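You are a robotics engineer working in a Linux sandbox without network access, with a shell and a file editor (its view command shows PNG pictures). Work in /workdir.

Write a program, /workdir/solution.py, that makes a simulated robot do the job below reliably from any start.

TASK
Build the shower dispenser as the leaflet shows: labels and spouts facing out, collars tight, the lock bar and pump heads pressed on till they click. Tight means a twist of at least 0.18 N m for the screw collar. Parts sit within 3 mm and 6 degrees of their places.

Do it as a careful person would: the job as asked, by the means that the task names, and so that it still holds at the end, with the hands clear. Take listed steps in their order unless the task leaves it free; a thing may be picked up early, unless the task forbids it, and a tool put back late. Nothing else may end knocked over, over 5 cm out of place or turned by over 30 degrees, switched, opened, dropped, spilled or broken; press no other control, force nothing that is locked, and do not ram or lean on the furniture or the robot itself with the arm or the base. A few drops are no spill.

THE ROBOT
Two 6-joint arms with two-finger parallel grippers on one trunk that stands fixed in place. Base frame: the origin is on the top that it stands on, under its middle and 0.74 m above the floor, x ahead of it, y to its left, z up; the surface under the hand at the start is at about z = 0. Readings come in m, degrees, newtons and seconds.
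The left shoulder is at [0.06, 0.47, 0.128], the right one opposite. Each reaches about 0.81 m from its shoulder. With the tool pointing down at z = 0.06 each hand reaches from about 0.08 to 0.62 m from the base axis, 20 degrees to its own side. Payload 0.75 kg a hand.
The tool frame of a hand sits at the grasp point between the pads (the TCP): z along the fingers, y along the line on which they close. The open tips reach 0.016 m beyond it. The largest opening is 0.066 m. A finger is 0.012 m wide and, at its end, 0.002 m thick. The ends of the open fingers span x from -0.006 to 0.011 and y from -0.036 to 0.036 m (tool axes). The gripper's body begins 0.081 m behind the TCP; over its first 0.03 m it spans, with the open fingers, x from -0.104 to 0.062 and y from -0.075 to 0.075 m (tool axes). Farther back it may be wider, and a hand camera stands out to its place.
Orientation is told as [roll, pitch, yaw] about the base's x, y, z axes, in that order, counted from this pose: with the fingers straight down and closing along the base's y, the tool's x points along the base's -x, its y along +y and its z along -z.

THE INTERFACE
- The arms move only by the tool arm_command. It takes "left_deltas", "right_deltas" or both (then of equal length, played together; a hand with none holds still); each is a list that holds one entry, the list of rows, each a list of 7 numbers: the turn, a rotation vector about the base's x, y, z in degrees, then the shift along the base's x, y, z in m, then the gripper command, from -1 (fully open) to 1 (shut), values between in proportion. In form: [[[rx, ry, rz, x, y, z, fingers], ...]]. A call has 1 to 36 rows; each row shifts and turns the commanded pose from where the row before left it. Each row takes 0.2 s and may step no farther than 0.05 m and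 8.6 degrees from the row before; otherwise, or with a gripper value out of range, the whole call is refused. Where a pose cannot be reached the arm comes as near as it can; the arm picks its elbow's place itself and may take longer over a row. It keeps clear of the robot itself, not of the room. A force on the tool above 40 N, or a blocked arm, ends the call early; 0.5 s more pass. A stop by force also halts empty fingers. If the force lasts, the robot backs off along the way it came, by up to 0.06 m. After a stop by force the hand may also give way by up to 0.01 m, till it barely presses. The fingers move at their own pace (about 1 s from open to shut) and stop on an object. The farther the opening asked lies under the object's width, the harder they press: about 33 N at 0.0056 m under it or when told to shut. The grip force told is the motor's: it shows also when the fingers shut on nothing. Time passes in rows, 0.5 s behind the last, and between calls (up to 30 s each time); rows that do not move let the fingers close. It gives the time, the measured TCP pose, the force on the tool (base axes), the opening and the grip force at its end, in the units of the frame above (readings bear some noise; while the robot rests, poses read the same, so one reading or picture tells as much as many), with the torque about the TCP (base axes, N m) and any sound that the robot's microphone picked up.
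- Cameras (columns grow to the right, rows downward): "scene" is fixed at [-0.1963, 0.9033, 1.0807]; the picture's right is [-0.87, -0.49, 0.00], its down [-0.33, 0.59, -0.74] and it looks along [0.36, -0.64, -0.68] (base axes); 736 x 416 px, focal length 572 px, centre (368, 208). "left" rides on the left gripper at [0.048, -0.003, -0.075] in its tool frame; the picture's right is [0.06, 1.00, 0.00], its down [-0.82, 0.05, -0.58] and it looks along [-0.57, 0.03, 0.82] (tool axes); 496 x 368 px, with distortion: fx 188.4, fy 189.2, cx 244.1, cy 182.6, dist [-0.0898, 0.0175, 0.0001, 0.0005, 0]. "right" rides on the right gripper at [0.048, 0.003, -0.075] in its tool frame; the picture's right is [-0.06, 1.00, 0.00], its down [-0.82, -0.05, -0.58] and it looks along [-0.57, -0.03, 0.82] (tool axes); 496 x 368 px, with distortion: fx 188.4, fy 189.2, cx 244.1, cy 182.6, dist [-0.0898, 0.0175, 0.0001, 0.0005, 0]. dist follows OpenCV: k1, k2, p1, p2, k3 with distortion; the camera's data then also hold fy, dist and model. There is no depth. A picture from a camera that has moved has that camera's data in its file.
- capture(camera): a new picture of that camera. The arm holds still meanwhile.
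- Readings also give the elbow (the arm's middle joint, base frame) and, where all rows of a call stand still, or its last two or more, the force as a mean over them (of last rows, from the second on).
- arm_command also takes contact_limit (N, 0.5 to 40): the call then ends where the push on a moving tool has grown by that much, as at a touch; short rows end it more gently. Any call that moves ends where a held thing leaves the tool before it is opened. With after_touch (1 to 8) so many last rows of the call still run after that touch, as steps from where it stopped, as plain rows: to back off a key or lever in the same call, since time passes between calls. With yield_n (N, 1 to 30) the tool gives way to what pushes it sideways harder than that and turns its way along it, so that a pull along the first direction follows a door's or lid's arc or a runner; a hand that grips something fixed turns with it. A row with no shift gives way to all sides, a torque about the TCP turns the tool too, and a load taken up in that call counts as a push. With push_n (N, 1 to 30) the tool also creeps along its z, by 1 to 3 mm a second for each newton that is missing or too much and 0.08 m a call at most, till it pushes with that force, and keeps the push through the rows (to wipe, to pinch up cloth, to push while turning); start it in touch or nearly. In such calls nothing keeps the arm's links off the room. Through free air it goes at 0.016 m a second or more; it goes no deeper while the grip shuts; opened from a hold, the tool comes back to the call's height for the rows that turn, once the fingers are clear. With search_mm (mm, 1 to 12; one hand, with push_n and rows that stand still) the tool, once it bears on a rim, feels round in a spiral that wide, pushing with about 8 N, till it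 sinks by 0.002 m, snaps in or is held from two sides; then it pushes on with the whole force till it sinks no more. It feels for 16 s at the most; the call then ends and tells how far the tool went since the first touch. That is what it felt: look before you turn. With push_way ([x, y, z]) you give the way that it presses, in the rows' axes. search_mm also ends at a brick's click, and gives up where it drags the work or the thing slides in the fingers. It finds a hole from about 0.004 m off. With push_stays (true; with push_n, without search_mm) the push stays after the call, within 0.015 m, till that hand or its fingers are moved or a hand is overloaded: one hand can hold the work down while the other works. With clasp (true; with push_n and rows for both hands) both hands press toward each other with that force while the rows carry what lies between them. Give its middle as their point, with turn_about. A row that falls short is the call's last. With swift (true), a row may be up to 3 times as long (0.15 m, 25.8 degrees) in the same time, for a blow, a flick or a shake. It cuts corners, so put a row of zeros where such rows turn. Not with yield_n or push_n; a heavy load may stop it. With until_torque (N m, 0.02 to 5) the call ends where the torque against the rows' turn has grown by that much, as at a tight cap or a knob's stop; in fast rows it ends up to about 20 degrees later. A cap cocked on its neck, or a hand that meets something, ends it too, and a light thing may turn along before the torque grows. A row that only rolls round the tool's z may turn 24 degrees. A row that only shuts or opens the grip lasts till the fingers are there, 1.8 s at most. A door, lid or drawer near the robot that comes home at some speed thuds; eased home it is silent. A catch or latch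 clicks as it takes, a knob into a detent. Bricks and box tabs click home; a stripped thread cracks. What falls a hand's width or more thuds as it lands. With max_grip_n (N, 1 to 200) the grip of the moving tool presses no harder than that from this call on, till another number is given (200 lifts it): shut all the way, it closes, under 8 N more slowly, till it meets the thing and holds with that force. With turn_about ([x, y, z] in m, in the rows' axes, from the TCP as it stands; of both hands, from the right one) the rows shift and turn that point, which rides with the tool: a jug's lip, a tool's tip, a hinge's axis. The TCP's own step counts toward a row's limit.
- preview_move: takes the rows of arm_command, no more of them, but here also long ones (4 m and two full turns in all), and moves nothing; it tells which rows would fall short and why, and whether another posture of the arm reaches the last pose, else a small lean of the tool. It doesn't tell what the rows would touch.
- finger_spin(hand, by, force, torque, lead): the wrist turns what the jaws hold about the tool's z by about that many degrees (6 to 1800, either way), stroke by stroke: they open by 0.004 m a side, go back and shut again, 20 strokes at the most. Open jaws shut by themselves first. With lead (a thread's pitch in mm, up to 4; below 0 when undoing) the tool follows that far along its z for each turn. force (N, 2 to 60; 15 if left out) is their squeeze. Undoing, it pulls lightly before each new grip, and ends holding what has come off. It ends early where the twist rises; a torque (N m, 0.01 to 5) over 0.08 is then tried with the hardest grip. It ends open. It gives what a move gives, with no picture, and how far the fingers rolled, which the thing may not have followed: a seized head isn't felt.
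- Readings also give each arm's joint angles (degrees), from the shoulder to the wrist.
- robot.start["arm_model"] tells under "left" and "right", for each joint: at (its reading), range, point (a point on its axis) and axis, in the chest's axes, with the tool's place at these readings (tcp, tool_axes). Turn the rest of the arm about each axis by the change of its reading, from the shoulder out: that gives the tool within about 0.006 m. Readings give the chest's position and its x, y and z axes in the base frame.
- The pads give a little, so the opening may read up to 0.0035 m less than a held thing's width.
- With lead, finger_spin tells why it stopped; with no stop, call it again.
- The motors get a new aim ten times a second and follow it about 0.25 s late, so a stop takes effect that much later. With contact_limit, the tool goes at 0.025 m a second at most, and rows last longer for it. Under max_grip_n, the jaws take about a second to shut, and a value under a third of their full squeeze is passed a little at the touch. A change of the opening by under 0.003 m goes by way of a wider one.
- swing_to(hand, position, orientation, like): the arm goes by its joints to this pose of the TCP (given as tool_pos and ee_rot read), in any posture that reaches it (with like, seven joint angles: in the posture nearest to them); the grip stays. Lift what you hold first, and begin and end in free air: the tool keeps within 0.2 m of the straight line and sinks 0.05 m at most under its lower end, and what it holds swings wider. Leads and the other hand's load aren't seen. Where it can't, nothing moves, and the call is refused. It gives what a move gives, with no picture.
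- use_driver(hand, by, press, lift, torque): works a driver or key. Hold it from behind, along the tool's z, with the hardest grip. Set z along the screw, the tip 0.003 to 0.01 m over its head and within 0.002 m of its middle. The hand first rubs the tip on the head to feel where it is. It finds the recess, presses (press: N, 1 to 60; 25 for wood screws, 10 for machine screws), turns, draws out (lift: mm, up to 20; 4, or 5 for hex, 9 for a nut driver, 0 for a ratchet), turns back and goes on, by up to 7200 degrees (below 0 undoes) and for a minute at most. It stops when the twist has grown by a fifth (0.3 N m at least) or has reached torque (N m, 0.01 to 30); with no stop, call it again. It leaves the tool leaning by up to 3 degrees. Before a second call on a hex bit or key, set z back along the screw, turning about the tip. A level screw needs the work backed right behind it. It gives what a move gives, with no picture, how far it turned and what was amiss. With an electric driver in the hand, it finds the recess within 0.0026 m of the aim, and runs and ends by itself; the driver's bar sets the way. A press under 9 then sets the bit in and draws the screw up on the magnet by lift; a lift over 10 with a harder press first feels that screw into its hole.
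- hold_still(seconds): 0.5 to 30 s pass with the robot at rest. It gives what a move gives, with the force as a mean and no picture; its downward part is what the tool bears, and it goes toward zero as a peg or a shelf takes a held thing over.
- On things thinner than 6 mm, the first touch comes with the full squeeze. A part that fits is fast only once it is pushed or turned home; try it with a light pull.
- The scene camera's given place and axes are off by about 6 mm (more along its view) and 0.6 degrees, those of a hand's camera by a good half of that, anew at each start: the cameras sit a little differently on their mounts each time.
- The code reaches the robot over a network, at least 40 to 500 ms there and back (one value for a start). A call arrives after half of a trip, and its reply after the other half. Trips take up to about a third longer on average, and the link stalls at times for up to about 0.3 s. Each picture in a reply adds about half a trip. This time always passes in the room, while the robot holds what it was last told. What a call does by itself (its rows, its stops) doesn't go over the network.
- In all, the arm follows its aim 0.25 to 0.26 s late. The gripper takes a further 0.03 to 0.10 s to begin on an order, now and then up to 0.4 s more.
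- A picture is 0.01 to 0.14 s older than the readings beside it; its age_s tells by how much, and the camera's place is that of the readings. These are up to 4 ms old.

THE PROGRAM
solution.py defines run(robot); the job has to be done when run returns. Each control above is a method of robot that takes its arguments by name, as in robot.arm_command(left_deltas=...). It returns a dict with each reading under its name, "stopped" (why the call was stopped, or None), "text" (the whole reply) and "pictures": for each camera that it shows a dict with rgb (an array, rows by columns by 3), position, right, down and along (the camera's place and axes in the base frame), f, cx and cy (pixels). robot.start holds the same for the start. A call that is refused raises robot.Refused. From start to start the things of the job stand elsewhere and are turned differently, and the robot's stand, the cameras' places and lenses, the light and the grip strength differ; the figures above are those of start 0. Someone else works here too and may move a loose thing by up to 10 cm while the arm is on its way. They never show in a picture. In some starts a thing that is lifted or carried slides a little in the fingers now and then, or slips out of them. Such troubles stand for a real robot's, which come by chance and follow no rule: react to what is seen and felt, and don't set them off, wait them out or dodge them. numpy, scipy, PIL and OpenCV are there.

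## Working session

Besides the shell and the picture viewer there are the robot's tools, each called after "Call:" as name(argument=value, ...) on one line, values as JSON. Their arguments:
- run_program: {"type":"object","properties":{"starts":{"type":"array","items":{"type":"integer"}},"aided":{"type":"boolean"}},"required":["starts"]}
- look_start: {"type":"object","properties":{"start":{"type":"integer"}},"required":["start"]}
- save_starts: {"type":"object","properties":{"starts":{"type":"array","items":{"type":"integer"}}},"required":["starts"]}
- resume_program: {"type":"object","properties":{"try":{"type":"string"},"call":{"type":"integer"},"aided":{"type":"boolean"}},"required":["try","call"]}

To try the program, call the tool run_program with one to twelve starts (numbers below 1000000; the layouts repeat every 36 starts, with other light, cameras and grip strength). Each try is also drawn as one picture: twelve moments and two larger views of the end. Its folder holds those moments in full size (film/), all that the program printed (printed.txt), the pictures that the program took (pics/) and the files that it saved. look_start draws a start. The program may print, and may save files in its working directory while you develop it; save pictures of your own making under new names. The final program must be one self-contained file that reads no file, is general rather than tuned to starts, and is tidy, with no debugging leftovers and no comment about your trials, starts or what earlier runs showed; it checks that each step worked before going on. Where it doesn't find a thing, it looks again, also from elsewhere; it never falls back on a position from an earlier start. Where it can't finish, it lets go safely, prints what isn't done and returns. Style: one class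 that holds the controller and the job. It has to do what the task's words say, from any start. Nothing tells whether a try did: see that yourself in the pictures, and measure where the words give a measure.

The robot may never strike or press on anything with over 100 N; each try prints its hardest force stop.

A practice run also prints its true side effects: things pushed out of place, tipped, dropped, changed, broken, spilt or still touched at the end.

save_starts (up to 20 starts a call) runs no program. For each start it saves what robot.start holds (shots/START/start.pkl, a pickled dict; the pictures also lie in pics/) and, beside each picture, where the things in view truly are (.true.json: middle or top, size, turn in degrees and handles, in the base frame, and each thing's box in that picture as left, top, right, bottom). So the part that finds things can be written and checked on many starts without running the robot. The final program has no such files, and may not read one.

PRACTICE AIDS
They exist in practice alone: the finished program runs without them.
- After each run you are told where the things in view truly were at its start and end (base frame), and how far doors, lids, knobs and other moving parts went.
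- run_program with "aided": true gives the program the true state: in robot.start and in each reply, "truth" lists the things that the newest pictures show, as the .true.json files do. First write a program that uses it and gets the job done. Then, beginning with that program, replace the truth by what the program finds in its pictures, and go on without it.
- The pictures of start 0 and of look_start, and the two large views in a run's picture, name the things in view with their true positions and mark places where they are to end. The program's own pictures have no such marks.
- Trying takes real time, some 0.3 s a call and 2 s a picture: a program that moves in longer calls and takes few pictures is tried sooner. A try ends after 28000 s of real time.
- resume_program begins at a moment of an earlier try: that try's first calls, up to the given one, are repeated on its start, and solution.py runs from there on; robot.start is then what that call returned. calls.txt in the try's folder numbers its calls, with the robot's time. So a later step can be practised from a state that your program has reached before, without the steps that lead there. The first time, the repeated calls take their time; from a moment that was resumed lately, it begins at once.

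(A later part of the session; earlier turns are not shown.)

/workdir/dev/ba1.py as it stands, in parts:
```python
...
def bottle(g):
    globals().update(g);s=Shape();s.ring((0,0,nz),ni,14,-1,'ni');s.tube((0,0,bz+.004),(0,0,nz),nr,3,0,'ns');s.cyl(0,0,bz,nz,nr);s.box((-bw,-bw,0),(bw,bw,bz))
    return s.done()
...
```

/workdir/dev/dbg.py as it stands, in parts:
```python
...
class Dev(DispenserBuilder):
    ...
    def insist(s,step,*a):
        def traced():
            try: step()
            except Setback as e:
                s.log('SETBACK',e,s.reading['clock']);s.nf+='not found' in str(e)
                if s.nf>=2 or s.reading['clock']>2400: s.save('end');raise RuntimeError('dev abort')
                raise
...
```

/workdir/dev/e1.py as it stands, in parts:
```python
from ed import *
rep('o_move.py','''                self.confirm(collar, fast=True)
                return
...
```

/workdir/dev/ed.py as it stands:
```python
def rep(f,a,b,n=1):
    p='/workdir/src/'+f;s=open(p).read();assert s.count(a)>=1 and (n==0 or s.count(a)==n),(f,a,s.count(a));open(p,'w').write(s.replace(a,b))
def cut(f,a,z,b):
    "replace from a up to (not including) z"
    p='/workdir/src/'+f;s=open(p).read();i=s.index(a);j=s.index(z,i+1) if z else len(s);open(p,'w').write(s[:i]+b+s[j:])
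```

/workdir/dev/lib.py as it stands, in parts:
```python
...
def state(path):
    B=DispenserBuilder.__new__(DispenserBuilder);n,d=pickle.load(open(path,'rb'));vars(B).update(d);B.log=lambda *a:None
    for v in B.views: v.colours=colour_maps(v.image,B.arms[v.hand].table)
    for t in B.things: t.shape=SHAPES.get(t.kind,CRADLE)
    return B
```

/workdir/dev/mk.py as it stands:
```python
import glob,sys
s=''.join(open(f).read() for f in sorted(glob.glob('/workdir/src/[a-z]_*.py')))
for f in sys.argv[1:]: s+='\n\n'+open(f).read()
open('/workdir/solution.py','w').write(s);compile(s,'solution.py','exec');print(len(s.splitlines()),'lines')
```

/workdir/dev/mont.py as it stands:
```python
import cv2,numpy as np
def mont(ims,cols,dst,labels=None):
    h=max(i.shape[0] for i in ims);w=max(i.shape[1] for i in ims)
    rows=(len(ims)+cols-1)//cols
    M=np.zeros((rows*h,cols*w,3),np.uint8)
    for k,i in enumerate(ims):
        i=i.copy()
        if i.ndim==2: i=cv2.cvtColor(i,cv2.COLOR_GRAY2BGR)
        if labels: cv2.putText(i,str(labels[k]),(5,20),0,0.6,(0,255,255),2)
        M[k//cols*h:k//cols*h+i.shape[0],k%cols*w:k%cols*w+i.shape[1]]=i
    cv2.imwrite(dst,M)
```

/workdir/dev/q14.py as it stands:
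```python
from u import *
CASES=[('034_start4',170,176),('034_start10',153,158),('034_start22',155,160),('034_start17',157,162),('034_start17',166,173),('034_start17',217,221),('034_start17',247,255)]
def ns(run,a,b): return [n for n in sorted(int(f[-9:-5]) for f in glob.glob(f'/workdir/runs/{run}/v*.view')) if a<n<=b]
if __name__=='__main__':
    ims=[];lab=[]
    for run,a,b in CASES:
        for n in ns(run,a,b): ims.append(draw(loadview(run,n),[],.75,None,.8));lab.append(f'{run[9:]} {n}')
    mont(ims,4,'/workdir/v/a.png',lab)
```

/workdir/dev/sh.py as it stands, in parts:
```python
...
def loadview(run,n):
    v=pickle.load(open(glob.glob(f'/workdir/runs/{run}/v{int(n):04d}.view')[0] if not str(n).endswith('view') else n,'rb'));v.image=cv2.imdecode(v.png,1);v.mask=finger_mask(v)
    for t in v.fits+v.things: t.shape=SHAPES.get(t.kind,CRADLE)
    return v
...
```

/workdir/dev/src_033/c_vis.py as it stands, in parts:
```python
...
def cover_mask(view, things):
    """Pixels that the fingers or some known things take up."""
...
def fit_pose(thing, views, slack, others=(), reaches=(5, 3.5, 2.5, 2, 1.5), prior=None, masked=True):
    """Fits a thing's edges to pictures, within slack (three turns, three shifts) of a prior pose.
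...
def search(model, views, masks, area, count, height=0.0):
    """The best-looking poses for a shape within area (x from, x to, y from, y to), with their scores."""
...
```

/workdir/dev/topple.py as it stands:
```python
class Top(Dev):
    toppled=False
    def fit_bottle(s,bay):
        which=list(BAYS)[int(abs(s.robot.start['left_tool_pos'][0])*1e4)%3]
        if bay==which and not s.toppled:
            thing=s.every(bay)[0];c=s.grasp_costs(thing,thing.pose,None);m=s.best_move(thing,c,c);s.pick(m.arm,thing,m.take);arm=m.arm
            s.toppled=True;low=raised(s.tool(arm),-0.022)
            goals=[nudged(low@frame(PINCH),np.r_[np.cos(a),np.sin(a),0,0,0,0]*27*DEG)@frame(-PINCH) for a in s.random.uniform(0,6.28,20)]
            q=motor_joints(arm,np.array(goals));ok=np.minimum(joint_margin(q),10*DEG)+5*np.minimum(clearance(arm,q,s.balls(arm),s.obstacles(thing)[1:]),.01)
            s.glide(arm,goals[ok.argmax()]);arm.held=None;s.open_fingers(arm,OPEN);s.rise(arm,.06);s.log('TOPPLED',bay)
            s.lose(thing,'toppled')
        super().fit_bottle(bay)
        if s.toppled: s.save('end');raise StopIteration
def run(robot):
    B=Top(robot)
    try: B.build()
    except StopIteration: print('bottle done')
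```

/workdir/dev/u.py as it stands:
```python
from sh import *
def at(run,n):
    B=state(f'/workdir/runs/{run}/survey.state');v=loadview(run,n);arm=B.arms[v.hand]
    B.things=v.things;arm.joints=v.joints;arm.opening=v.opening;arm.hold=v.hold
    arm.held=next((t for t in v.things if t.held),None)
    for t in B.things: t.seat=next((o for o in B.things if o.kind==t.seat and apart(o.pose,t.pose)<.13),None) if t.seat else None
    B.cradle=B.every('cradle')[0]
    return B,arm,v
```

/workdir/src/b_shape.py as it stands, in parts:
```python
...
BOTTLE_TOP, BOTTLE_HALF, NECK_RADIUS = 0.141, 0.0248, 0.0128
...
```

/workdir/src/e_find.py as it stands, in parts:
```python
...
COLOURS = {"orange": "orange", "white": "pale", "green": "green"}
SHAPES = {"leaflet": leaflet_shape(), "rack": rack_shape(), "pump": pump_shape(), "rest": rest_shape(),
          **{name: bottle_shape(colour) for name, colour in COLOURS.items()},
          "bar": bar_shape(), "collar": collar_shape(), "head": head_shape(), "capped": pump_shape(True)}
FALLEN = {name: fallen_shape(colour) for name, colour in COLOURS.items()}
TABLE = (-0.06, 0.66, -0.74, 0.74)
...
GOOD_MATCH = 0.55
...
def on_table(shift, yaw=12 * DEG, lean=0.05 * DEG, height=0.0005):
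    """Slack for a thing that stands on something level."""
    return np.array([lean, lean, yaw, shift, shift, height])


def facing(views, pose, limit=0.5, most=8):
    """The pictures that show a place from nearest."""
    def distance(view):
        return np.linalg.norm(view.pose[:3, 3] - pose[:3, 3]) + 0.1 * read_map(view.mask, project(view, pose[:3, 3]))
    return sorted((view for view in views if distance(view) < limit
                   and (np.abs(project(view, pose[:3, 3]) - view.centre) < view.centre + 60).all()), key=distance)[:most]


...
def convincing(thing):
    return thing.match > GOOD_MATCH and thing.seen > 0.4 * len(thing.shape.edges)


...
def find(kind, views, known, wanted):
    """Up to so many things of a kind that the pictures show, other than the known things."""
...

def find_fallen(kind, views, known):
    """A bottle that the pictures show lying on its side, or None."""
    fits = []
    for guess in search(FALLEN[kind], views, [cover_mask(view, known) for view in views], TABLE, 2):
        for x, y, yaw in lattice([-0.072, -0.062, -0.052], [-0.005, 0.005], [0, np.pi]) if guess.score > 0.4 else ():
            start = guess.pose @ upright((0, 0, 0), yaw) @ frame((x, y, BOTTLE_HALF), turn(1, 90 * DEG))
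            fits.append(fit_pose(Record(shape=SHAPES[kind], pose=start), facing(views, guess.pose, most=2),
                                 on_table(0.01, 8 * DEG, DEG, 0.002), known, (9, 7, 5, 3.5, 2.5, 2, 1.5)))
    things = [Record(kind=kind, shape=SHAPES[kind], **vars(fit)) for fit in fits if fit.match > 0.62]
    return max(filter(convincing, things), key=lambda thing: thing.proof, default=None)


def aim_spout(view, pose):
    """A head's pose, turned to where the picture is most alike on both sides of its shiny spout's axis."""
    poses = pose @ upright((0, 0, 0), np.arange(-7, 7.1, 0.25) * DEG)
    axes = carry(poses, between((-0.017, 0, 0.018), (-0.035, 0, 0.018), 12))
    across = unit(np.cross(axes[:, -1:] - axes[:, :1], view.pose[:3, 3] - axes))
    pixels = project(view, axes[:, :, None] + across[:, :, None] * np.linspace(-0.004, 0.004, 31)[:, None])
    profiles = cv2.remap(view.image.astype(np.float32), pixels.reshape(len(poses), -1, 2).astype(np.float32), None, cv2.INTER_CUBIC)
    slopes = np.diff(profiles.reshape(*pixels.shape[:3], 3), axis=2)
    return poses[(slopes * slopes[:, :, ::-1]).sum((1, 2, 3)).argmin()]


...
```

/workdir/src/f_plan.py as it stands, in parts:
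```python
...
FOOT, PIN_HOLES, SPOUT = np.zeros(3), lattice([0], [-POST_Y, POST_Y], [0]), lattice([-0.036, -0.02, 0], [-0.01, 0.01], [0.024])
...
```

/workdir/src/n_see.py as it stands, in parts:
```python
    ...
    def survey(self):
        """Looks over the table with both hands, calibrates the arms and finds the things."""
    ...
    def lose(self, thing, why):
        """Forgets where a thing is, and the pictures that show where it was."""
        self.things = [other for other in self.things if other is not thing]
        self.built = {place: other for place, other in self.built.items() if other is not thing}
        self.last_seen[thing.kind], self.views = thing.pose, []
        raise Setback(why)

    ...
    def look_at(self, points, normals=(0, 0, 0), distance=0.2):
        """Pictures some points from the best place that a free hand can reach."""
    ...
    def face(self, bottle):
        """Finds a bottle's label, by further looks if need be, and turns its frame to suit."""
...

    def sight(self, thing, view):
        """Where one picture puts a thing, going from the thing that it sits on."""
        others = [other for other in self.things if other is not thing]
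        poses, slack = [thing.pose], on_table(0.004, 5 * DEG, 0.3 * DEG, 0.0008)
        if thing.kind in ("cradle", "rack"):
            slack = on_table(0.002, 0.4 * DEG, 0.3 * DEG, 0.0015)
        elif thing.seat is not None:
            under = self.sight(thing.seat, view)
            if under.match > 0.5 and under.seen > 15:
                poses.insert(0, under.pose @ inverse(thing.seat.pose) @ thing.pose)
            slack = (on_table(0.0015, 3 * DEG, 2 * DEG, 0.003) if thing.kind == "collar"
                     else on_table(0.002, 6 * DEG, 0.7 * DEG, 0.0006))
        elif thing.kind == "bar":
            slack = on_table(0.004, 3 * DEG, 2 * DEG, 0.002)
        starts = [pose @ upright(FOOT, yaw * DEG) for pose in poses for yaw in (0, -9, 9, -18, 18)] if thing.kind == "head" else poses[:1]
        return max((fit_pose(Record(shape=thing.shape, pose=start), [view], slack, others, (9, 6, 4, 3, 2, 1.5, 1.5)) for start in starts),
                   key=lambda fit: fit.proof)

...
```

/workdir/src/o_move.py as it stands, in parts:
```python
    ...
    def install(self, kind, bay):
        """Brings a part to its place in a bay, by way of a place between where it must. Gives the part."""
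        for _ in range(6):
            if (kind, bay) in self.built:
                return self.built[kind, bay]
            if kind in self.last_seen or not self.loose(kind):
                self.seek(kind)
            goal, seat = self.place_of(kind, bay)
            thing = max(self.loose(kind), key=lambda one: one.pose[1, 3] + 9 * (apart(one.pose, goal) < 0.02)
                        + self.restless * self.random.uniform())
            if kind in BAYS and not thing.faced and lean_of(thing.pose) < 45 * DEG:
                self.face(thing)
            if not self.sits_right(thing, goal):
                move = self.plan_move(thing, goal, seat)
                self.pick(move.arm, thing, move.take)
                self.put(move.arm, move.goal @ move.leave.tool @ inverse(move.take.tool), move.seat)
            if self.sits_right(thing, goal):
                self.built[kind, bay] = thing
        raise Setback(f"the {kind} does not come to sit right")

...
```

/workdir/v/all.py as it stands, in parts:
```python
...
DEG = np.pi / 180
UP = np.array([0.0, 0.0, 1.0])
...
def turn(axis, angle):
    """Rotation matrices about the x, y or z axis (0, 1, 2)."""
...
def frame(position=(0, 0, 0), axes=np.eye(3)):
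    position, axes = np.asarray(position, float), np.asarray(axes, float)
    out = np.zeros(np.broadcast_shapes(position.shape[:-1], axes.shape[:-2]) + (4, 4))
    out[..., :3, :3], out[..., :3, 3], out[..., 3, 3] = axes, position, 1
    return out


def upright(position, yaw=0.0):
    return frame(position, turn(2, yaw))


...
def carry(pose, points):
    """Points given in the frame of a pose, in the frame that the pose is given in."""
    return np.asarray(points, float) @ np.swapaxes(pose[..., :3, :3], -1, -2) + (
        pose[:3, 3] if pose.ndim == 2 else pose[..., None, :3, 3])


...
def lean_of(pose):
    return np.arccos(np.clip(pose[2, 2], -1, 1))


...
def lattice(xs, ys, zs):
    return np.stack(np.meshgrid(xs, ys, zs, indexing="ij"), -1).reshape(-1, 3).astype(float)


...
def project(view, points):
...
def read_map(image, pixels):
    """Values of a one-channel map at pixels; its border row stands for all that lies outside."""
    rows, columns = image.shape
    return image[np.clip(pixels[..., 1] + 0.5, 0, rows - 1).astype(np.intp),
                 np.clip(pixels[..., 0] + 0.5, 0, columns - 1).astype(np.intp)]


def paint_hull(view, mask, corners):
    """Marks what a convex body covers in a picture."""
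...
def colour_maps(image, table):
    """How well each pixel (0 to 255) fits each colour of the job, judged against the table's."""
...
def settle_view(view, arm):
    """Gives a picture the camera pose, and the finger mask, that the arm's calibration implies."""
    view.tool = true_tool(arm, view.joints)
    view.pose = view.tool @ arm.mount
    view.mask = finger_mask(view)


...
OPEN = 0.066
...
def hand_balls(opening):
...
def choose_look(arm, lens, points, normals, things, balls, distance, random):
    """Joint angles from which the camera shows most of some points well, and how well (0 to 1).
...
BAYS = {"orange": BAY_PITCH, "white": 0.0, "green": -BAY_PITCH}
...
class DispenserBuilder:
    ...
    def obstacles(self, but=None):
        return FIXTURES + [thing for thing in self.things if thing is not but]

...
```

View /workdir/v/a.png

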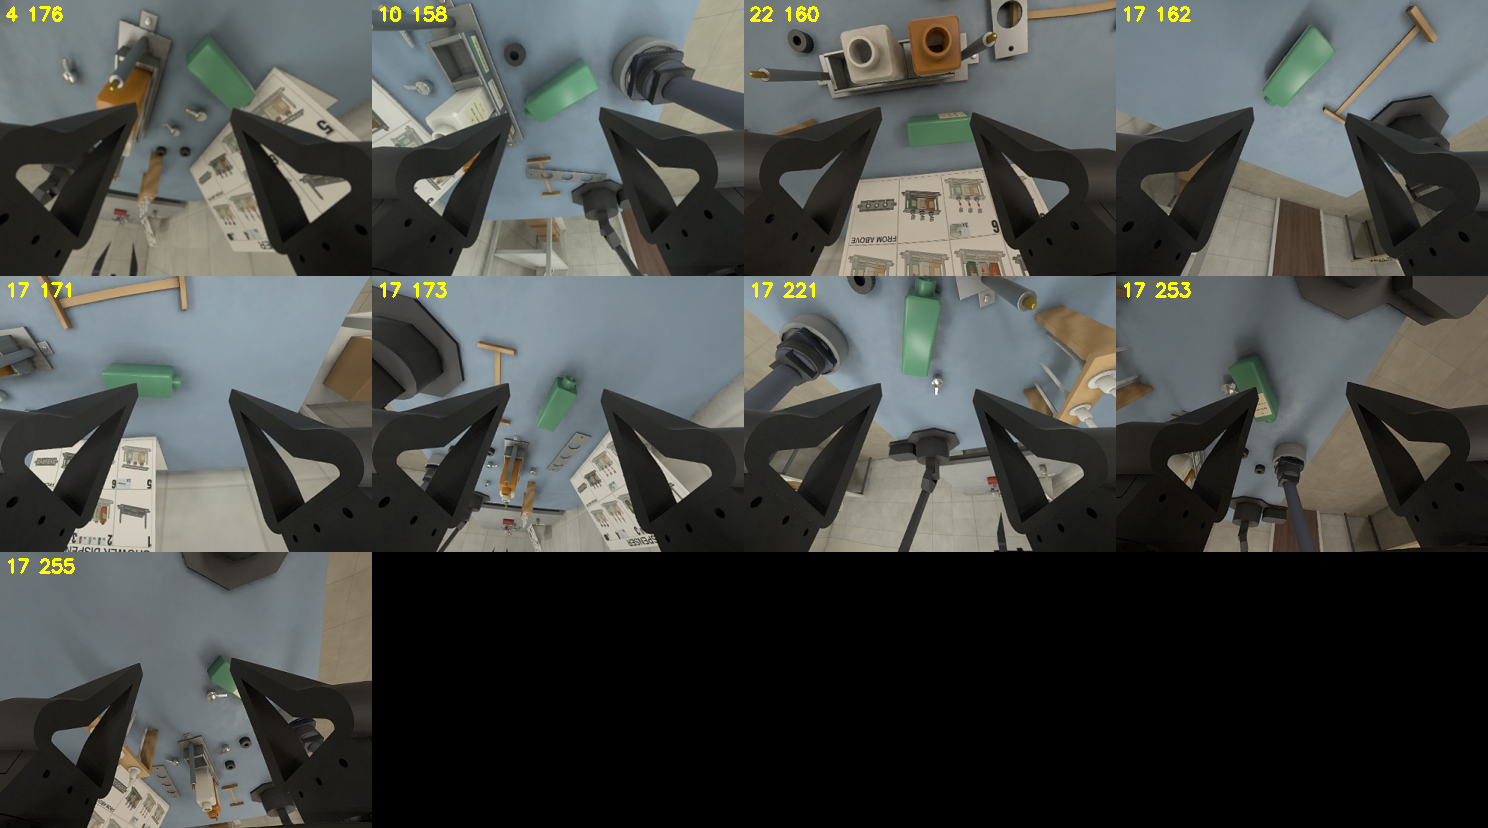

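```bash
cd /workdir/dev; cat > e.py <<'E'
from ed import *
rep('e_find.py','''def aim_spout(''','''def neck_marks(pose):
    """A lying bottle's pose as given and turned end for end, and for both, points on its neck."""
    poses = np.array([pose, pose @ frame(0.1244 * UP, turn(0, np.pi))])
    return poses, carry(poses, lattice([-0.005, 0.005], [-0.005, 0.005], [0.129, 0.133, 0.137]))


def neck_scores(bottle, view):
    """For both ends of a lying bottle, how much of its colour (0 to 1) shows where the neck would be, or NaN where that is hidden."""
    mask = view.mask.copy()
    paint_hull(view, mask, carry(bottle.pose, lattice([-0.026, 0.026], [-0.026, 0.026], [0, 0.1244])))
    pixels = project(view, neck_marks(bottle.pose)[1])
    clear = read_map(mask, pixels) == 0
    return (read_map(view.colours[COLOURS[bottle.kind]], pixels) / 255 * clear).sum(1) / np.where(clear.sum(1) > 3, clear.sum(1), np.nan)


def aim_spout(''')
rep('n_see.py','''    def sight(self, thing, view):''','''    def find_neck(self, bottle):
        """Looks at a lying bottle till it is plain at which end its neck is, and turns its frame to suit."""
        for _ in range(6):
            view = self.look_at(np.vstack(neck_marks(bottle.pose)[1]), UP)
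            fit = self.sight(bottle, view)
            if fit.match > GOOD_MATCH:
                bottle.pose = fit.pose
                scores = neck_scores(bottle, view)
                if np.ptp(scores) > 0.5:
                    bottle.pose = neck_marks(bottle.pose)[0][scores.argmax()]
                    return
        self.lose(bottle, f"the {bottle.kind} bottle's neck was not found")

    def sight(self, thing, view):''')
rep('o_move.py','''            if kind in BAYS and not thing.faced and lean_of(thing.pose) < 45 * DEG:
                self.face(thing)''','''            if kind in BAYS and lean_of(thing.pose) > 45 * DEG:
                self.find_neck(thing)
            elif kind in BAYS and not thing.faced:
                self.face(thing)''')
E
python3 e.py; cat > q15.py <<'E'
from q14 import *
for run,a,b in CASES+[('034_start1',114,121),('033_start46',150,168)]:
    B=state(f'/workdir/runs/{run}/survey.state');kind='white' if run.endswith('t1') else 'green'
    for n in ns(run,a,b):
        v=loadview(run,n);v.colours=colour_maps(v.image,v.table);x=find_fallen(kind,[v],v.things)
        T=[t for t in v.truth if kind in t['name']]
        if x is None: print(run,n,None);continue
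        c=np.array(T[0]['centre']) if T else np.zeros(3)
        B.things=v.things+[x];x.seat=None
        ok=0
        for k in range(6):
            pts=np.vstack(neck_marks(x.pose)[1]);o=[(arm,*choose_look(arm,arm.lens,pts,np.broadcast_to(UP,pts.shape),B.obstacles(),hand_balls(OPEN),.2,B.random)) for arm in B.arms.values()]
            arm,q,w=max(o,key=lambda o:o[2]);u=Record(**vars(arm.lens));u.joints=q;settle_view(u,arm);u.colours=v.colours;ok+=np.isfinite(neck_scores(x,u)).all()
        print(run,n,'m%.2f'%x.match,np.round(neck_scores(x,v),2).tolist(),'err',[round(np.linalg.norm(carry(p,.0705*UP)-c)*1e3) for p in neck_marks(x.pose)[0]],'both ends in',ok,'of 6')
E
python3 q15.py
```

```text
034_start4 176 m0.66 [0.0, nan] err [19, 3] both ends in 0 of 6
034_start10 158 m0.62 [0.0, nan] err [17, 2] both ends in 0 of 6
034_start22 160 m0.84 [0.0, nan] err [16, 4] both ends in 0 of 6
034_start17 162 m0.71 [0.0, nan] err [19, 8] both ends in 0 of 6
034_start17 171 None
034_start17 173 m0.75 [nan, nan] err [8, 18] both ends in 0 of 6
034_start17 221 m0.88 [1.0, nan] err [7, 20] both ends in 0 of 6
034_start17 253 None
034_start17 255 None
034_start1 119 None
034_start1 121 m0.77 [0.0, nan] err [20, 4] both ends in 0 of 6
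033_start46 154 None
033_start46 156 None
033_start46 159 None
033_start46 162 None
033_start46 165 None
033_start46 168 m0.76 [0.0, nan] err [20, 4] both ends in 0 of 6
```

```bash
cd /workdir/dev; cat > e.py <<'E'
from ed import *
cut('e_find.py','def find_fallen(','def aim_spout(','''def neck_sign(kind, pose, view):
    """Whether a picture shows a lying bottle's neck where a pose puts it: from -1 (no) over 0 (hidden) to 1 (yes)."""
    mask = view.mask.copy()
    paint_hull(view, mask, carry(pose, lattice([-0.026, 0.026], [-0.026, 0.026], [0, BOTTLE_SHOULDER])))
    pixels = project(view, carry(pose, lattice([-0.005, 0.005], [-0.005, 0.005], [0.13, 0.134, 0.138])))
    return np.mean((read_map(view.colours[COLOURS[kind]], pixels) / 127.5 - 1) * (read_map(mask, pixels) == 0))


def find_fallen(kind, views, known):
    """A bottle that a picture shows lying on its side, with its neck plainly at one end, or None."""
    found = []
    for guess in search(FALLEN[kind], views, [cover_mask(view, known) for view in views], TABLE, 2):
        starts = [guess.pose @ upright(FOOT, yaw) @ frame((x, y, BOTTLE_HALF), turn(1, 90 * DEG))
                  for x, y, yaw in lattice([-0.072, -0.062, -0.052], [-0.005, 0.005], [0, np.pi])]
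        for view in facing(views, guess.pose, most=3) if guess.score > 0.4 else ():
            fit = max((fit_pose(Record(shape=SHAPES[kind], pose=start), [view], on_table(0.01, 8 * DEG, DEG, 0.002), known,
                                (9, 7, 5, 3.5, 2.5, 2, 1.5)) for start in starts), key=lambda one: one.proof)
            thing = Record(kind=kind, shape=SHAPES[kind], **vars(fit))
            turned = fit.pose @ frame(BOTTLE_SHOULDER * UP, turn(0, np.pi))
            sign = neck_sign(kind, fit.pose, view) - neck_sign(kind, turned, view)
            if thing.match > 0.6 and convincing(thing) and abs(sign) > 0.45:
                thing.pose = fit.pose if sign > 0 else turned
                found.append(thing)
    return max(found, key=lambda one: one.proof, default=None)


''')
cut('n_see.py','    def find_neck(','    def sight(self, thing, view):','')
rep('o_move.py','''            if kind in BAYS and lean_of(thing.pose) > 45 * DEG:
                self.find_neck(thing)
            elif kind in BAYS and not thing.faced:
                self.face(thing)''','''            if kind in BAYS and not thing.faced and lean_of(thing.pose) < 45 * DEG:
                self.face(thing)''')
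E
python3 e.py; grep -n "BOTTLE_HALF," ../src/b_shape.py | head -3; grep -n "FOOT" ../src/[a-e]*.py ../src/f_plan.py | head -5; sed -n 140,210p ../src/c_vis.py
```

```text
97:BOTTLE_TOP, BOTTLE_HALF, NECK_RADIUS = 0.141, 0.0248, 0.0128
110:        edges += [line((-inner, k * BOTTLE_HALF, z), (inner, k * BOTTLE_HALF, z), 5, (0, k, 0)) for z in (0.0027, 0.1217)]
111:        edges += [line((k * BOTTLE_HALF, -inner, z), (k * BOTTLE_HALF, inner, z), 5, (k, 0, 0)) for z in (0.0027, 0.1217)]
../src/e_find.py:96:        starts = [guess.pose @ upright(FOOT, yaw) @ frame((x, y, BOTTLE_HALF), turn(1, 90 * DEG))
../src/f_plan.py:34:             @ tool_at(FOOT, 0, leans[:, None]) @ frame(-PINCH))
../src/f_plan.py:52:FOOT, PIN_HOLES, SPOUT = np.zeros(3), lattice([0], [-POST_Y, POST_Y], [0]), lattice([-0.036, -0.02, 0], [-0.01, 0.01], [0.024])
../src/f_plan.py:56:                   [(0, 0, z, 0.032) for z in (0.026, 0.05, 0.075, 0.1)], [(0.045, 0.028, FOOT, 0.0009), (0.007, 0, FOOT, 0.004)], 0.006)
../src/f_plan.py:60:                      [(0.133, 0.098, TUBE_END * UP, 0.0015), (0.04, 0, FOOT, 0.001)], 0.006, spins=True),
    in_view = []
    for view in views:
        points = edge_points(edges, pose, view.pose[:3, 3])[0]
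        pixels = project(view, points)
        free = read_map(view.mask, pixels) == 0 if masked else (pixels[:, 1] > 4) & (pixels[:, 1] < len(view.mask) - 4)
        if free.any():
            free[free] = ~hidden_by(blockers, view.pose[:3, 3], points[free])
        in_view.append(np.flatnonzero(free))
    seen = tried = matched = 0
    information = stiffness
    for reach in reaches:
        information, pull = stiffness.copy(), stiffness @ step_between(pose, prior)
        own = gather([Record(shape=thing.shape, pose=pose)])
        seen = tried = matched = 0
        for view, chosen in zip(views, in_view):
            if len(chosen) < 4:
                continue
            points, along, outward = edge_points(edges[chosen], pose, view.pose[:3, 3])
            keep = ~hidden_by(own, view.pose[:3, 3], points)
            if not keep.any():
                continue
            points = points[keep]
            offset, normal, weight = trace_edges(view, points, along[keep], outward[keep], edges[chosen[keep], 10], reach)
            pixels = project(view, points)
            gain = ((project(view, points + 1e-5 * np.eye(3)[:, None]) - pixels) * normal).sum(-1).T / 1e-5
            slope = np.c_[np.cross(points - pose[:3, 3], gain), gain]
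            trust = weight / (1 + (offset / (0.3 * reach)) ** 2)
            information += slope.T @ (slope * trust[:, None])
            pull += slope.T @ (trust * offset)
            shares = 1 / ramp(cdist(pixels, pixels), 6, 0).sum(1)
            seen, tried = seen + len(points), tried + shares.sum()
            matched += shares @ (np.minimum(3 * weight, 1) * (np.abs(offset) < 0.8))
        pose = nudged(pose, np.linalg.solve(information, pull))
    return Record(pose=pose, spread=np.linalg.inv(information), seen=seen, match=matched / max(tried, 1), proof=2 * matched - tried)


def colour_score(views, masks, probes, poses):
    """For each pose, how well the pictures' colours agree with a shape's probes (-1 to 1)."""
    total, weights = np.zeros(len(poses)), np.full(len(poses), 0.3)
    for view, mask in zip(views, masks):
        middle = project(view, poses[:, :3, 3])
        near = np.flatnonzero((np.abs(middle - view.centre) < view.centre + 60).all(1))
        agree, count = np.zeros(len(near)), np.zeros(len(near))
        for points, colour, weight in probes:
            pixels = project(view, carry(poses[near], points))
            free = 1 - read_map(mask, pixels)
            value = read_map(view.colours[colour.removeprefix("not ")], pixels)
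            agree += weight * (free * (value / 127.5 - 1)).mean(1) * (-1 if colour.startswith("not ") else 1)
            count += weight * free.mean(1)
        whole = sum(weight for _, _, weight in probes)
        weight = (count / whole) ** 2 * np.minimum(0.3 / np.linalg.norm(poses[near, :3, 3] - view.pose[:3, 3], axis=1), 1.5) ** 2
        total[near] += weight * agree / np.maximum(count, 1e-6)
        weights[near] += weight
    return total / weights


def search(model, views, masks, area, count, height=0.0):
    """The best-looking poses for a shape within area (x from, x to, y from, y to), with their scores."""
    cells = lattice(np.arange(area[0], area[1], model.cell), np.arange(area[2], area[3], model.cell), [height])
    for probes, most in (([(points[:1], *rest) for points, *rest in model.core], 6000), (model.core, model.places)):
        merit = colour_score(views, masks, probes, frame(cells))
        cells = cells[np.argsort(-merit)[:min(most, (merit > -0.1).sum())]]
    poses = upright(cells[:, None], between(-model.period / 2, model.period / 2, model.yaws)).reshape(-1, 4, 4)
    scores = colour_score(views, masks, model.probes, poses)
    best = []
    while len(best) < count and scores.max(initial=0) > 0.1:
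        best.append(Record(pose=poses[scores.argmax()], score=scores.max()))
        scores[np.linalg.norm(poses[:, :2, 3] - best[-1].pose[:2, 3], axis=1) < 0.02] = 0
    return best
```

```bash
cd /workdir/dev; cat > e.py <<'E'
from ed import *
rep('b_shape.py','BOTTLE_TOP, BOTTLE_HALF, NECK_RADIUS = 0.141, 0.0248, 0.0128','BOTTLE_TOP, BOTTLE_SHOULDER, BOTTLE_HALF, NECK_RADIUS = 0.141, 0.1244, 0.0248, 0.0128')
rep('e_find.py','guess.pose @ upright(FOOT, yaw)','guess.pose @ upright((0, 0, 0), yaw)')
E
python3 e.py; cat > q15.py <<'E'
from q14 import *
for run,a,b in CASES+[('034_start1',114,121),('033_start46',150,168)]:
    kind='white' if run.endswith('t1') else 'green';out=[]
    for n in ns(run,a,b):
        v=loadview(run,n);v.colours=colour_maps(v.image,v.table);x=find_fallen(kind,[v],v.things)
        T=[t for t in v.truth if kind in t['name']]
        out.append(x and 'm%.2f e%d'%(x.match,np.linalg.norm(carry(x.pose,.0705*UP)-T[0]['centre'])*1e3))
    print(run,out)
E
python3 q15.py; cat > q16.py <<'E'
from u import *
for run in sys.argv[1:]:
    B=state(f'/workdir/runs/{run}/survey.state');out=[]
    for i,v in enumerate(B.views):
        if v.colours is None: v.colours=colour_maps(v.image,B.arms[v.hand].table)
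        for kind in BAYS:
            known=[t for t in B.things if t.kind!=kind];x=find_fallen(kind,[v],known)
            if x: out.append((i,kind,round(x.match,2),x.seen,round(x.proof),len(find(kind,[v],known,1))))
    print(run,out,flush=True)
E
(timeout 500 python3 q16.py 034_start1 034_start4 034_start10 033_start31 033_start43 & timeout 500 python3 q16.py 034_start17 034_start22 034_start27 033_start51 033_start65; wait)
```

```text
034_start4 [None]
034_start10 [None]
034_start22 [None]
034_start17 [None]
034_start17 [None, None]
034_start17 ['m0.88 e6']
034_start17 [None, None]
034_start1 [None, None]
033_start46 [None, None, None, None, None, None]
034_start17 []
034_start1 []
034_start22 []
034_start4 []
034_start27 [(13, 'white', np.float64(0.76), 64, 21, 0)]
034_start10 []
033_start51 []
033_start31 []
033_start65 []
033_start43 []
```

```bash
cd /workdir/dev; cat lib.py | head -12; cat > q17.py <<'E'
from q14 import *
import lib
o=lib.neck_sign
def ns2(k,p,v):
    r=o(k,p,v);print('   sign %.2f'%r,carry(p,.0622*UP)*1e3,p[:3,2]);return r
lib.neck_sign=ns2
for run,a,b in CASES[:4]:
    for n in ns(run,a,b):
        v=loadview(run,n);v.colours=colour_maps(v.image,v.table);x=find_fallen('green',[v],v.things);print(run,x and x.match,[t['centre'] for t in v.truth if 'green' in t['name']])
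E
python3 q17.py
```

```text
import os;os.environ["OMP_NUM_THREADS"]=os.environ["OPENBLAS_NUM_THREADS"]="1"
import sys,pickle,glob,time,json
sys.path.insert(0,'/workdir/dev')
open('/workdir/v/all.py','w').write(SRC:=''.join(open(f).read() for f in sorted(glob.glob(os.environ.get('SRC','/workdir/src')+'/[a-z]_*.py'))));exec(compile(SRC,'/workdir/v/all.py','exec'),globals())
from mont import mont
np.set_printoptions(suppress=True,linewidth=220,precision=2)
def mkview(pic,hand,opening,table=None):
    u,_,v=np.linalg.svd(np.c_[pic['right'],pic['down'],pic['along']]);C=frame(pic['position'],u@v)
    w=Record(hand=hand,image=pic['rgb'],pose=C,tool=C@inverse(CAMERA_MOUNT[hand]),opening=opening,dist=np.array(pic['dist']),focal=np.array([pic['f'],pic['fy']]),centre=np.array([pic['cx'],pic['cy']]))
    w.joints=joints_for(hand,w.tool);w.mask=finger_mask(w)
    if table is not None: w.colours=colour_maps(w.image,table)
    return w
   sign 0.00 [383.85 -27.01  25.48] [ 0.94 -0.34  0.01]
   sign -0.83 [383.85 -27.01  25.48] [-0.94  0.34 -0.01]
   sign 0.00 [384.4  -26.51  27.29] [ 0.94 -0.35  0.02]
   sign -0.83 [384.4  -26.51  27.29] [-0.94  0.35 -0.02]
034_start4 None [[0.394, -0.032, 0.025]]
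   sign 0.17 [155.1   18.51  23.75] [ 0.9   0.43 -0.01]
   sign -0.98 [155.1   18.51  23.75] [-0.9  -0.43  0.01]
   sign -0.17 [164.17  22.66  23.9 ] [ 0.91  0.41 -0.  ]
   sign 0.91 [164.17  22.66  23.9 ] [-0.91 -0.41  0.  ]
034_start10 None [[0.158, 0.021, 0.025]]
   sign 0.00 [427.53 174.88  25.12] [0.01 1.   0.  ]
   sign -0.83 [427.53 174.88  25.12] [-0.01 -1.   -0.  ]
   sign 0.00 [427.85 174.81  24.51] [0.01 1.   0.  ]
   sign -0.83 [427.85 174.81  24.51] [-0.01 -1.   -0.  ]
034_start22 None [[0.424, 0.182, 0.025]]
   sign 0.17 [360.81 483.2   26.88] [0.14 0.99 0.01]
   sign -1.00 [360.81 483.2   26.88] [-0.14 -0.99 -0.01]
   sign -0.17 [362.33 495.86  24.68] [ 0.14  0.99 -0.  ]
   sign 0.85 [362.33 495.86  24.68] [-0.14 -0.99  0.  ]
034_start17 None [[0.37, 0.49, 0.025]]
```

```bash
cd /workdir/dev; cat > q17.py <<'E'
from q14 import *
import lib
o=lib.neck_sign;k=[0]
def ns2(kd,p,v):
    r=o(kd,p,v);L=sys._getframe(1).f_locals;k[0]+=1
    if k[0]%2: k.append(r)
    else:
        f=L['fit'];s=k[-1]-r;P=f.pose if s>0 else p
        print('   g%.2f sign %.2f m%.2f seen %d proof %.0f err %.0f'%(L['guess'].score,s,f.match,f.seen,f.proof,1e3*np.linalg.norm(carry(P,.0705*UP)-[t['centre'] for t in v.truth if kd in t['name']][0])))
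    return r
lib.neck_sign=ns2
for run,a,b in CASES+[('034_start1',114,121),('033_start46',150,168)]:
    for n in ns(run,a,b):
        print(run,n);v=loadview(run,n);v.colours=colour_maps(v.image,v.table);x=find_fallen('white' if run.endswith('t1') else 'green',[v],v.things)
E
python3 q17.py
```

```text
034_start4 176
   g0.76 sign 0.83 m0.80 seen 47 proof 22 err 3
   g0.67 sign 0.83 m0.66 seen 48 proof 12 err 4
034_start10 158
   g0.77 sign 1.15 m0.68 seen 55 proof 16 err 5
   g0.58 sign -1.08 m0.62 seen 54 proof 11 err 2
034_start22 160
   g0.69 sign 0.83 m0.97 seen 42 proof 35 err 4
   g0.63 sign 0.83 m1.00 seen 38 proof 34 err 4
034_start17 162
   g0.77 sign 1.17 m0.94 seen 56 proof 34 err 8
   g0.60 sign -1.02 m0.65 seen 53 proof 11 err 9
034_start17 171
   g0.71 sign 1.00 m0.79 seen 55 proof 19 err 8
   g0.61 sign 1.00 m0.81 seen 54 proof 20 err 8
034_start17 173
   g0.71 sign 0.17 m0.75 seen 75 proof 20 err 8
   g0.61 sign -0.12 m0.49 seen 55 proof -0 err 10
034_start17 221
   g0.77 sign 0.83 m0.88 seen 61 proof 33 err 7
   g0.59 sign -0.52 m0.73 seen 41 proof 16 err 8
034_start17 253
034_start17 255
034_start1 119
   g0.70 sign 1.00 m0.90 seen 52 proof 27 err 2
   g0.55 sign -1.00 m0.69 seen 26 proof 8 err 15
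034_start1 121
   g0.71 sign 1.25 m0.82 seen 51 proof 26 err 5
   g0.58 sign 1.17 m0.36 seen 52 proof -11 err 7
033_start46 154
   g0.42 sign 0.83 m0.79 seen 23 proof 10 err 4
033_start46 156
   g0.59 sign 0.83 m0.65 seen 41 proof 9 err 8
   g0.43 sign 0.83 m0.35 seen 41 proof -7 err 44
033_start46 159
   g0.56 sign 0.17 m0.72 seen 53 proof 19 err 2
   g0.43 sign -0.17 m0.65 seen 36 proof 8 err 14
033_start46 162
033_start46 165
033_start46 168
   g0.70 sign 1.00 m0.80 seen 52 proof 26 err 1
   g0.43 sign 1.04 m0.48 seen 54 proof -2 err 5
```

```bash
cd /workdir/dev; cat > e.py <<'E'
from ed import *
cut('e_find.py','            thing = Record(kind=kind, shape=SHAPES[kind], **vars(fit))\n            turned','    return max(found, key','''            turned = fit.pose @ frame(BOTTLE_SHOULDER * UP, turn(0, np.pi))
            sign = neck_sign(kind, fit.pose, view) - neck_sign(kind, turned, view)
            if fit.proof > 15 and abs(sign) > 0.7:
                found.append(Record(kind=kind, shape=SHAPES[kind], pose=fit.pose if sign > 0 else turned, proof=fit.proof))
''')
rep('e_find.py','if guess.score > 0.4 else','if guess.score > 0.6 else')
E
python3 e.py; python3 q15.py; sed -i 's/round(x.match,2),x.seen,//' q16.py; sed -i "s/'m%.2f e%d'%(x.match,/'p%.0f e%d'%(x.proof,/" q15.py; python3 q15.py
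(timeout 500 python3 q16.py 034_start1 034_start4 034_start10 033_start31 033_start43 033_start32 & timeout 500 python3 q16.py 034_start17 034_start22 034_start27 033_start51 033_start65 033_start33; wait)
```

```text
034_start4 ['p22 e3']
034_start10 ['p16 e4']
034_start22 ['p35 e3']
034_start17 ['p34 e8']
034_start17 ['p20 e7', None]
034_start17 ['p33 e6']
034_start17 [None, None]
034_start1 ['p27 e2', 'p26 e4']
033_start46 [None, None, None, None, None, 'p26 e1']
034_start17 []
034_start1 []
034_start22 []
034_start4 []
034_start27 []
034_start10 []
033_start51 []
033_start31 []
033_start65 []
033_start43 []
033_start33 []
033_start32 []Traceback (most recent call last):
  File "/workdir/dev/q15.py", line 7, in <module>
    out.append(x and 'm%.2f e%d'%(x.match,np.linalg.norm(carry(x.pose,.0705*UP)-T[0]['centre'])*1e3))
                                  ^^^^^^^
AttributeError: 'types.SimpleNamespace' object has no attribute 'match'
```

```bash
cd /workdir; sed -i 's/\*1e4)%3\]/*1e4+1)%3]/; s/\*27\*DEG/*31*DEG/' dev/topple.py; sed -i "s/raise RuntimeError('dev abort')/raise SystemExit from None/" dev/dbg.py; python3 dev/mk.py dev/dbg.py dev/topple.py
```

```text
2041 lines
```

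Call:
run_program(starts=[4,10,17,22,27,1], aided=true)

```text
start 4: the program ran to its end; ended at 266 s after 149 calls; force stops 0; side effects: none; picture: runs/035_start4/film.png
truly, at the start (base frame, m): orange dispenser bottle middle [0.259, 0.149, 0.071], turned -122.0 degrees; dip tube pump middle [0.345, -0.38, 0.094], turned -90.0 degrees; white dispenser bottle middle [0.151, -0.007, 0.071], turned -25.0 degrees; dip tube pump middle [0.345, -0.44, 0.094], turned -90.0 degrees; green dispenser bottle middle [0.368, -0.047, 0.071], turned 66.0 degrees; dip tube pump middle [0.345, -0.5, 0.094], turned -90.0 degrees; screw collar middle [0.353, -0.32, 0.009], turned -155.0 degrees; pump head middle [0.386, -0.131, 0.011], turned -98.0 degrees; screw collar middle [0.424, -0.293, 0.009], turned -101.0 degrees; pump head middle [0.124, -0.125, 0.011], turned -178.0 degrees; screw collar middle [0.197, -0.625, 0.009], turned -88.0 degrees; pump head middle [0.351, -0.201, 0.011], turned -120.0 degrees; lock bar middle [0.189, 0.288, 0.014], turned -9.0 degrees; leaflet middle [0.576, -0.19, 0.133], turned -88.0 degrees
truly, at the end (base frame, m): orange dispenser bottle middle [0.25, -0.082, 0.079], turned -89.0 degrees; dip tube pump middle [0.345, -0.38, 0.094], turned -90.0 degrees; white dispenser bottle middle [0.151, -0.007, 0.071], turned -25.0 degrees; dip tube pump middle [0.345, -0.44, 0.094], turned -90.0 degrees; green dispenser bottle middle [0.368, -0.047, 0.071], turned 66.0 degrees; dip tube pump middle [0.345, -0.5, 0.094], turned -90.0 degrees; screw collar middle [0.353, -0.32, 0.009], turned -155.0 degrees; pump head middle [0.386, -0.131, 0.011], turned -98.0 degrees; screw collar middle [0.424, -0.293, 0.009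], turned -101.0 degrees; pump head middle [0.124, -0.125, 0.011], turned -178.0 degrees; screw collar middle [0.197, -0.625, 0.009], turned -88.0 degrees; pump head middle [0.351, -0.201, 0.011], turned -120.0 degrees; lock bar middle [0.189, 0.288, 0.014], turned -9.0 degrees; leaflet middle [0.576, -0.19, 0.133], turned -88.0 degrees
Setback: toppled
bottle done

start 10: the program ran to its end; ended at 357 s after 153 calls; force stops 0; side effects: none; picture: runs/035_start10/film.png
truly, at the start (base frame, m): orange dispenser bottle middle [0.43, 0.123, 0.071], turned -145.0 degrees; dip tube pump middle [0.395, -0.23, 0.094], turned -90.0 degrees; white dispenser bottle middle [0.088, 0.147, 0.071], turned 179.0 degrees; dip tube pump middle [0.395, -0.29, 0.094], turned -90.0 degrees; green dispenser bottle middle [0.137, -0.006, 0.071], turned -157.0 degrees; dip tube pump middle [0.395, -0.35, 0.094], turned -90.0 degrees; screw collar middle [0.216, -0.055, 0.009], turned -73.0 degrees; pump head middle [0.425, -0.041, 0.011], turned 75.0 degrees; screw collar middle [0.199, -0.373, 0.009], turned -20.0 degrees; pump head middle [0.314, -0.211, 0.011], turned 161.0 degrees; screw collar middle [0.126, -0.191, 0.009], turned -61.0 degrees; pump head middle [0.379, -0.128, 0.011], turned 180.0 degrees; lock bar middle [0.167, 0.317, 0.006], turned -19.0 degrees; leaflet middle [0.604, 0.034, 0.133], turned -84.0 degrees
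truly, at the end (base frame, m): orange dispenser bottle middle [0.301, 0.067, 0.079], turned -90.0 degrees; dip tube pump middle [0.395, -0.23, 0.094], turned -90.0 degrees; white dispenser bottle middle [0.088, 0.147, 0.071], turned 179.0 degrees; dip tube pump middle [0.395, -0.29, 0.094], turned -90.0 degrees; green dispenser bottle middle [0.137, -0.006, 0.071], turned -157.0 degrees; dip tube pump middle [0.395, -0.35, 0.094], turned -90.0 degrees; screw collar middle [0.216, -0.055, 0.009], turned -73.0 degrees; pump head middle [0.425, -0.041, 0.011], turned 75.0 degrees; screw collar middle [0.199, -0.373, 0.009], turned -20.0 degrees; pump head middle [0.314, -0.211, 0.011], turned 161.0 degrees; screw collar middle [0.126, -0.191, 0.009], turned -61.0 degrees; pump head middle [0.379, -0.128, 0.011], turned 180.0 degrees; lock bar middle [0.167, 0.317, 0.006], turned -19.0 degrees; leaflet middle [0.604, 0.034, 0.133], turned -84.0 degrees
Setback: toppled
bottle done

start 17: the program ran to its end; ended at 275 s after 141 calls; force stops 0; side effects: none; picture: runs/035_start17/film.png
truly, at the start (base frame, m): orange dispenser bottle middle [0.03, 0.218, 0.071], turned 1.0 degrees; dip tube pump middle [0.395, -0.13, 0.094], turned -90.0 degrees; white dispenser bottle middle [0.366, 0.297, 0.071], turned 67.0 degrees; dip tube pump middle [0.395, -0.19, 0.094], turned -90.0 degrees; green dispenser bottle middle [0.33, 0.46, 0.071], turned 84.0 degrees; dip tube pump middle [0.395, -0.25, 0.094], turned -90.0 degrees; screw collar middle [0.208, 0.146, 0.009], turned 89.0 degrees; pump head middle [0.389, 0.038, 0.011], turned 37.0 degrees; screw collar middle [0.071, 0.112, 0.009], turned -41.0 degrees; pump head middle [0.214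, 0.05, 0.011], turned 113.0 degrees; screw collar middle [0.139, 0.043, 0.009], turned 26.0 degrees; pump head middle [0.174, -0.179, 0.011], turned -22.0 degrees; lock bar middle [0.481, 0.193, 0.003], turned 82.0 degrees; leaflet middle [0.662, 0.201, 0.133], turned -90.0 degrees
truly, at the end (base frame, m): orange dispenser bottle middle [0.3, 0.167, 0.079], turned -91.0 degrees; dip tube pump middle [0.395, -0.13, 0.094], turned -90.0 degrees; white dispenser bottle middle [0.366, 0.297, 0.071], turned 67.0 degrees; dip tube pump middle [0.395, -0.19, 0.094], turned -90.0 degrees; green dispenser bottle middle [0.33, 0.46, 0.071], turned 84.0 degrees; dip tube pump middle [0.395, -0.25, 0.094], turned -90.0 degrees; screw collar middle [0.208, 0.146, 0.009], turned 89.0 degrees; pump head middle [0.389, 0.038, 0.011], turned 37.0 degrees; screw collar middle [0.071, 0.112, 0.009], turned -41.0 degrees; pump head middle [0.214, 0.05, 0.011], turned 113.0 degrees; screw collar middle [0.139, 0.043, 0.009], turned 26.0 degrees; pump head middle [0.174, -0.179, 0.011], turned -22.0 degrees; lock bar middle [0.481, 0.193, 0.003], turned 82.0 degrees; leaflet middle [0.662, 0.201, 0.133], turned -90.0 degrees
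Setback: toppled
bottle done

start 22: the program ran to its end; ended at 280 s after 148 calls; force stops 0; side effects: none; picture: runs/035_start22/film.png
truly, at the start (base frame, m): orange dispenser bottle middle [0.303, 0.63, 0.071], turned -105.0 degrees; dip tube pump middle [0.395, -0.13, 0.094], turned -90.0 degrees; white dispenser bottle middle [0.452, 0.371, 0.071], turned 104.0 degrees; dip tube pump middle [0.395, -0.19, 0.094], turned -90.0 degrees; green dispenser bottle middle [0.443, 0.145, 0.071], turned -46.0 degrees; dip tube pump middle [0.395, -0.25, 0.094], turned -90.0 degrees; screw collar middle [0.17, -0.284, 0.009], turned -171.0 degrees; pump head middle [0.189, 0.195, 0.011], turned -2.0 degrees; screw collar middle [0.235, -0.058, 0.009], turned 143.0 degrees; pump head middle [0.055, -0.245, 0.011], turned 109.0 degrees; screw collar middle [0.364, -0.372, 0.009], turned 131.0 degrees; pump head middle [0.043, -0.114, 0.011], turned 45.0 degrees; lock bar middle [0.174, 0.299, 0.013], turned -175.0 degrees; leaflet middle [0.639, 0.165, 0.133], turned -91.0 degrees
truly, at the end (base frame, m): orange dispenser bottle middle [0.3, 0.167, 0.079], turned -89.0 degrees; dip tube pump middle [0.395, -0.13, 0.094], turned -90.0 degrees; white dispenser bottle middle [0.452, 0.371, 0.071], turned 104.0 degrees; dip tube pump middle [0.395, -0.19, 0.094], turned -90.0 degrees; green dispenser bottle middle [0.443, 0.145, 0.071], turned -46.0 degrees; dip tube pump middle [0.395, -0.25, 0.094], turned -90.0 degrees; screw collar middle [0.17, -0.284, 0.009], turned -171.0 degrees; pump head middle [0.189, 0.195, 0.011], turned -2.0 degrees; screw collar middle [0.235, -0.058, 0.009], turned 143.0 degrees; pump head middle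 [0.055, -0.245, 0.011], turned 109.0 degrees; screw collar middle [0.364, -0.372, 0.009], turned 131.0 degrees; pump head middle [0.043, -0.114, 0.011], turned 45.0 degrees; lock bar middle [0.174, 0.299, 0.013], turned -175.0 degrees
Setback: toppled
bottle done

start 27: the program ran to its end; ended at 436 s after 234 calls; force stops 0; side effects: none; picture: runs/035_start27/film.png
truly, at the start (base frame, m): orange dispenser bottle middle [0.398, 0.345, 0.071], turned -31.0 degrees; dip tube pump middle [0.395, -0.33, 0.094], turned -90.0 degrees; white dispenser bottle middle [0.275, 0.386, 0.071], turned -27.0 degrees; dip tube pump middle [0.395, -0.39, 0.094], turned -90.0 degrees; green dispenser bottle middle [0.399, -0.013, 0.071], turned 60.0 degrees; dip tube pump middle [0.395, -0.45, 0.094], turned -90.0 degrees; screw collar middle [0.442, -0.136, 0.009], turned -5.0 degrees; pump head middle [0.215, -0.531, 0.011], turned -96.0 degrees; screw collar middle [0.195, -0.142, 0.009], turned 12.0 degrees; pump head middle [0.24, -0.34, 0.011], turned -149.0 degrees; screw collar middle [0.303, -0.405, 0.009], turned 49.0 degrees; pump head middle [0.39, -0.091, 0.011], turned -5.0 degrees; lock bar middle [0.175, 0.186, 0.011], turned -28.0 degrees; leaflet middle [0.61, -0.109, 0.133], turned -96.0 degrees
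truly, at the end (base frame, m): orange dispenser bottle middle [0.301, -0.032, 0.079], turned -90.0 degrees; dip tube pump middle [0.395, -0.33, 0.094], turned -90.0 degrees; white dispenser bottle middle [0.301, -0.1, 0.079], turned -90.0 degrees; dip tube pump middle [0.395, -0.39, 0.094], turned -90.0 degrees; green dispenser bottle middle [0.399, -0.013, 0.071], turned 60.0 degrees; dip tube pump middle [0.395, -0.45, 0.094], turned -90.0 degrees; screw collar middle [0.442, -0.136, 0.009], turned -5.0 degrees; pump head middle [0.215, -0.531, 0.011], turned -96.0 degrees; screw collar middle [0.195, -0.142, 0.009], turned 12.0 degrees; pump head middle [0.24, -0.34, 0.011], turned -149.0 degrees; screw collar middle [0.303, -0.405, 0.009], turned 49.0 degrees; pump head middle [0.39, -0.091, 0.011], turned -5.0 degrees; lock bar middle [0.175, 0.186, 0.011], turned -28.0 degrees; leaflet middle [0.61, -0.109, 0.133], turned -96.0 degrees
Setback: toppled
Setback: the white bottle's label does not face out
bottle done

start 1: the program ran to its end; ended at 467 s after 223 calls; force stops 0; side effects: none; picture: runs/035_start1/film.png
truly, at the start (base frame, m): orange dispenser bottle middle [0.404, 0.105, 0.071], turned -105.0 degrees; dip tube pump middle [0.395, -0.33, 0.094], turned -90.0 degrees; white dispenser bottle middle [0.363, 0.39, 0.071], turned -141.0 degrees; dip tube pump middle [0.395, -0.39, 0.094], turned -90.0 degrees; green dispenser bottle middle [0.452, -0.107, 0.071], turned -31.0 degrees; dip tube pump middle [0.395, -0.45, 0.094], turned -90.0 degrees; screw collar middle [0.184, -0.038, 0.009], turned 48.0 degrees; pump head middle [0.312, -0.427, 0.011], turned 112.0 degrees; screw collar middle [0.252, -0.502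, 0.009], turned -121.0 degrees; pump head middle [0.19, -0.223, 0.011], turned 171.0 degrees; screw collar middle [0.371, -0.146, 0.009], turned 125.0 degrees; pump head middle [0.424, -0.191, 0.011], turned 180.0 degrees; lock bar middle [0.264, 0.357, 0.014], turned 97.0 degrees; leaflet middle [0.629, -0.147, 0.133], turned -89.0 degrees
truly, at the end (base frame, m): orange dispenser bottle middle [0.3, -0.033, 0.079], turned -90.0 degrees; dip tube pump middle [0.395, -0.33, 0.094], turned -90.0 degrees; white dispenser bottle middle [0.301, -0.101, 0.079], turned -90.0 degrees; dip tube pump middle [0.395, -0.39, 0.094], turned -90.0 degrees; green dispenser bottle middle [0.299, -0.168, 0.079], turned -89.0 degrees; dip tube pump middle [0.395, -0.45, 0.094], turned -90.0 degrees; screw collar middle [0.184, -0.038, 0.009], turned 48.0 degrees; pump head middle [0.312, -0.427, 0.011], turned 112.0 degrees; screw collar middle [0.252, -0.502, 0.009], turned -121.0 degrees; pump head middle [0.19, -0.223, 0.011], turned 171.0 degrees; pump head middle [0.424, -0.191, 0.011], turned 180.0 degrees; lock bar middle [0.264, 0.357, 0.014], turned 97.0 degrees
Setback: toppled
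bottle done
```

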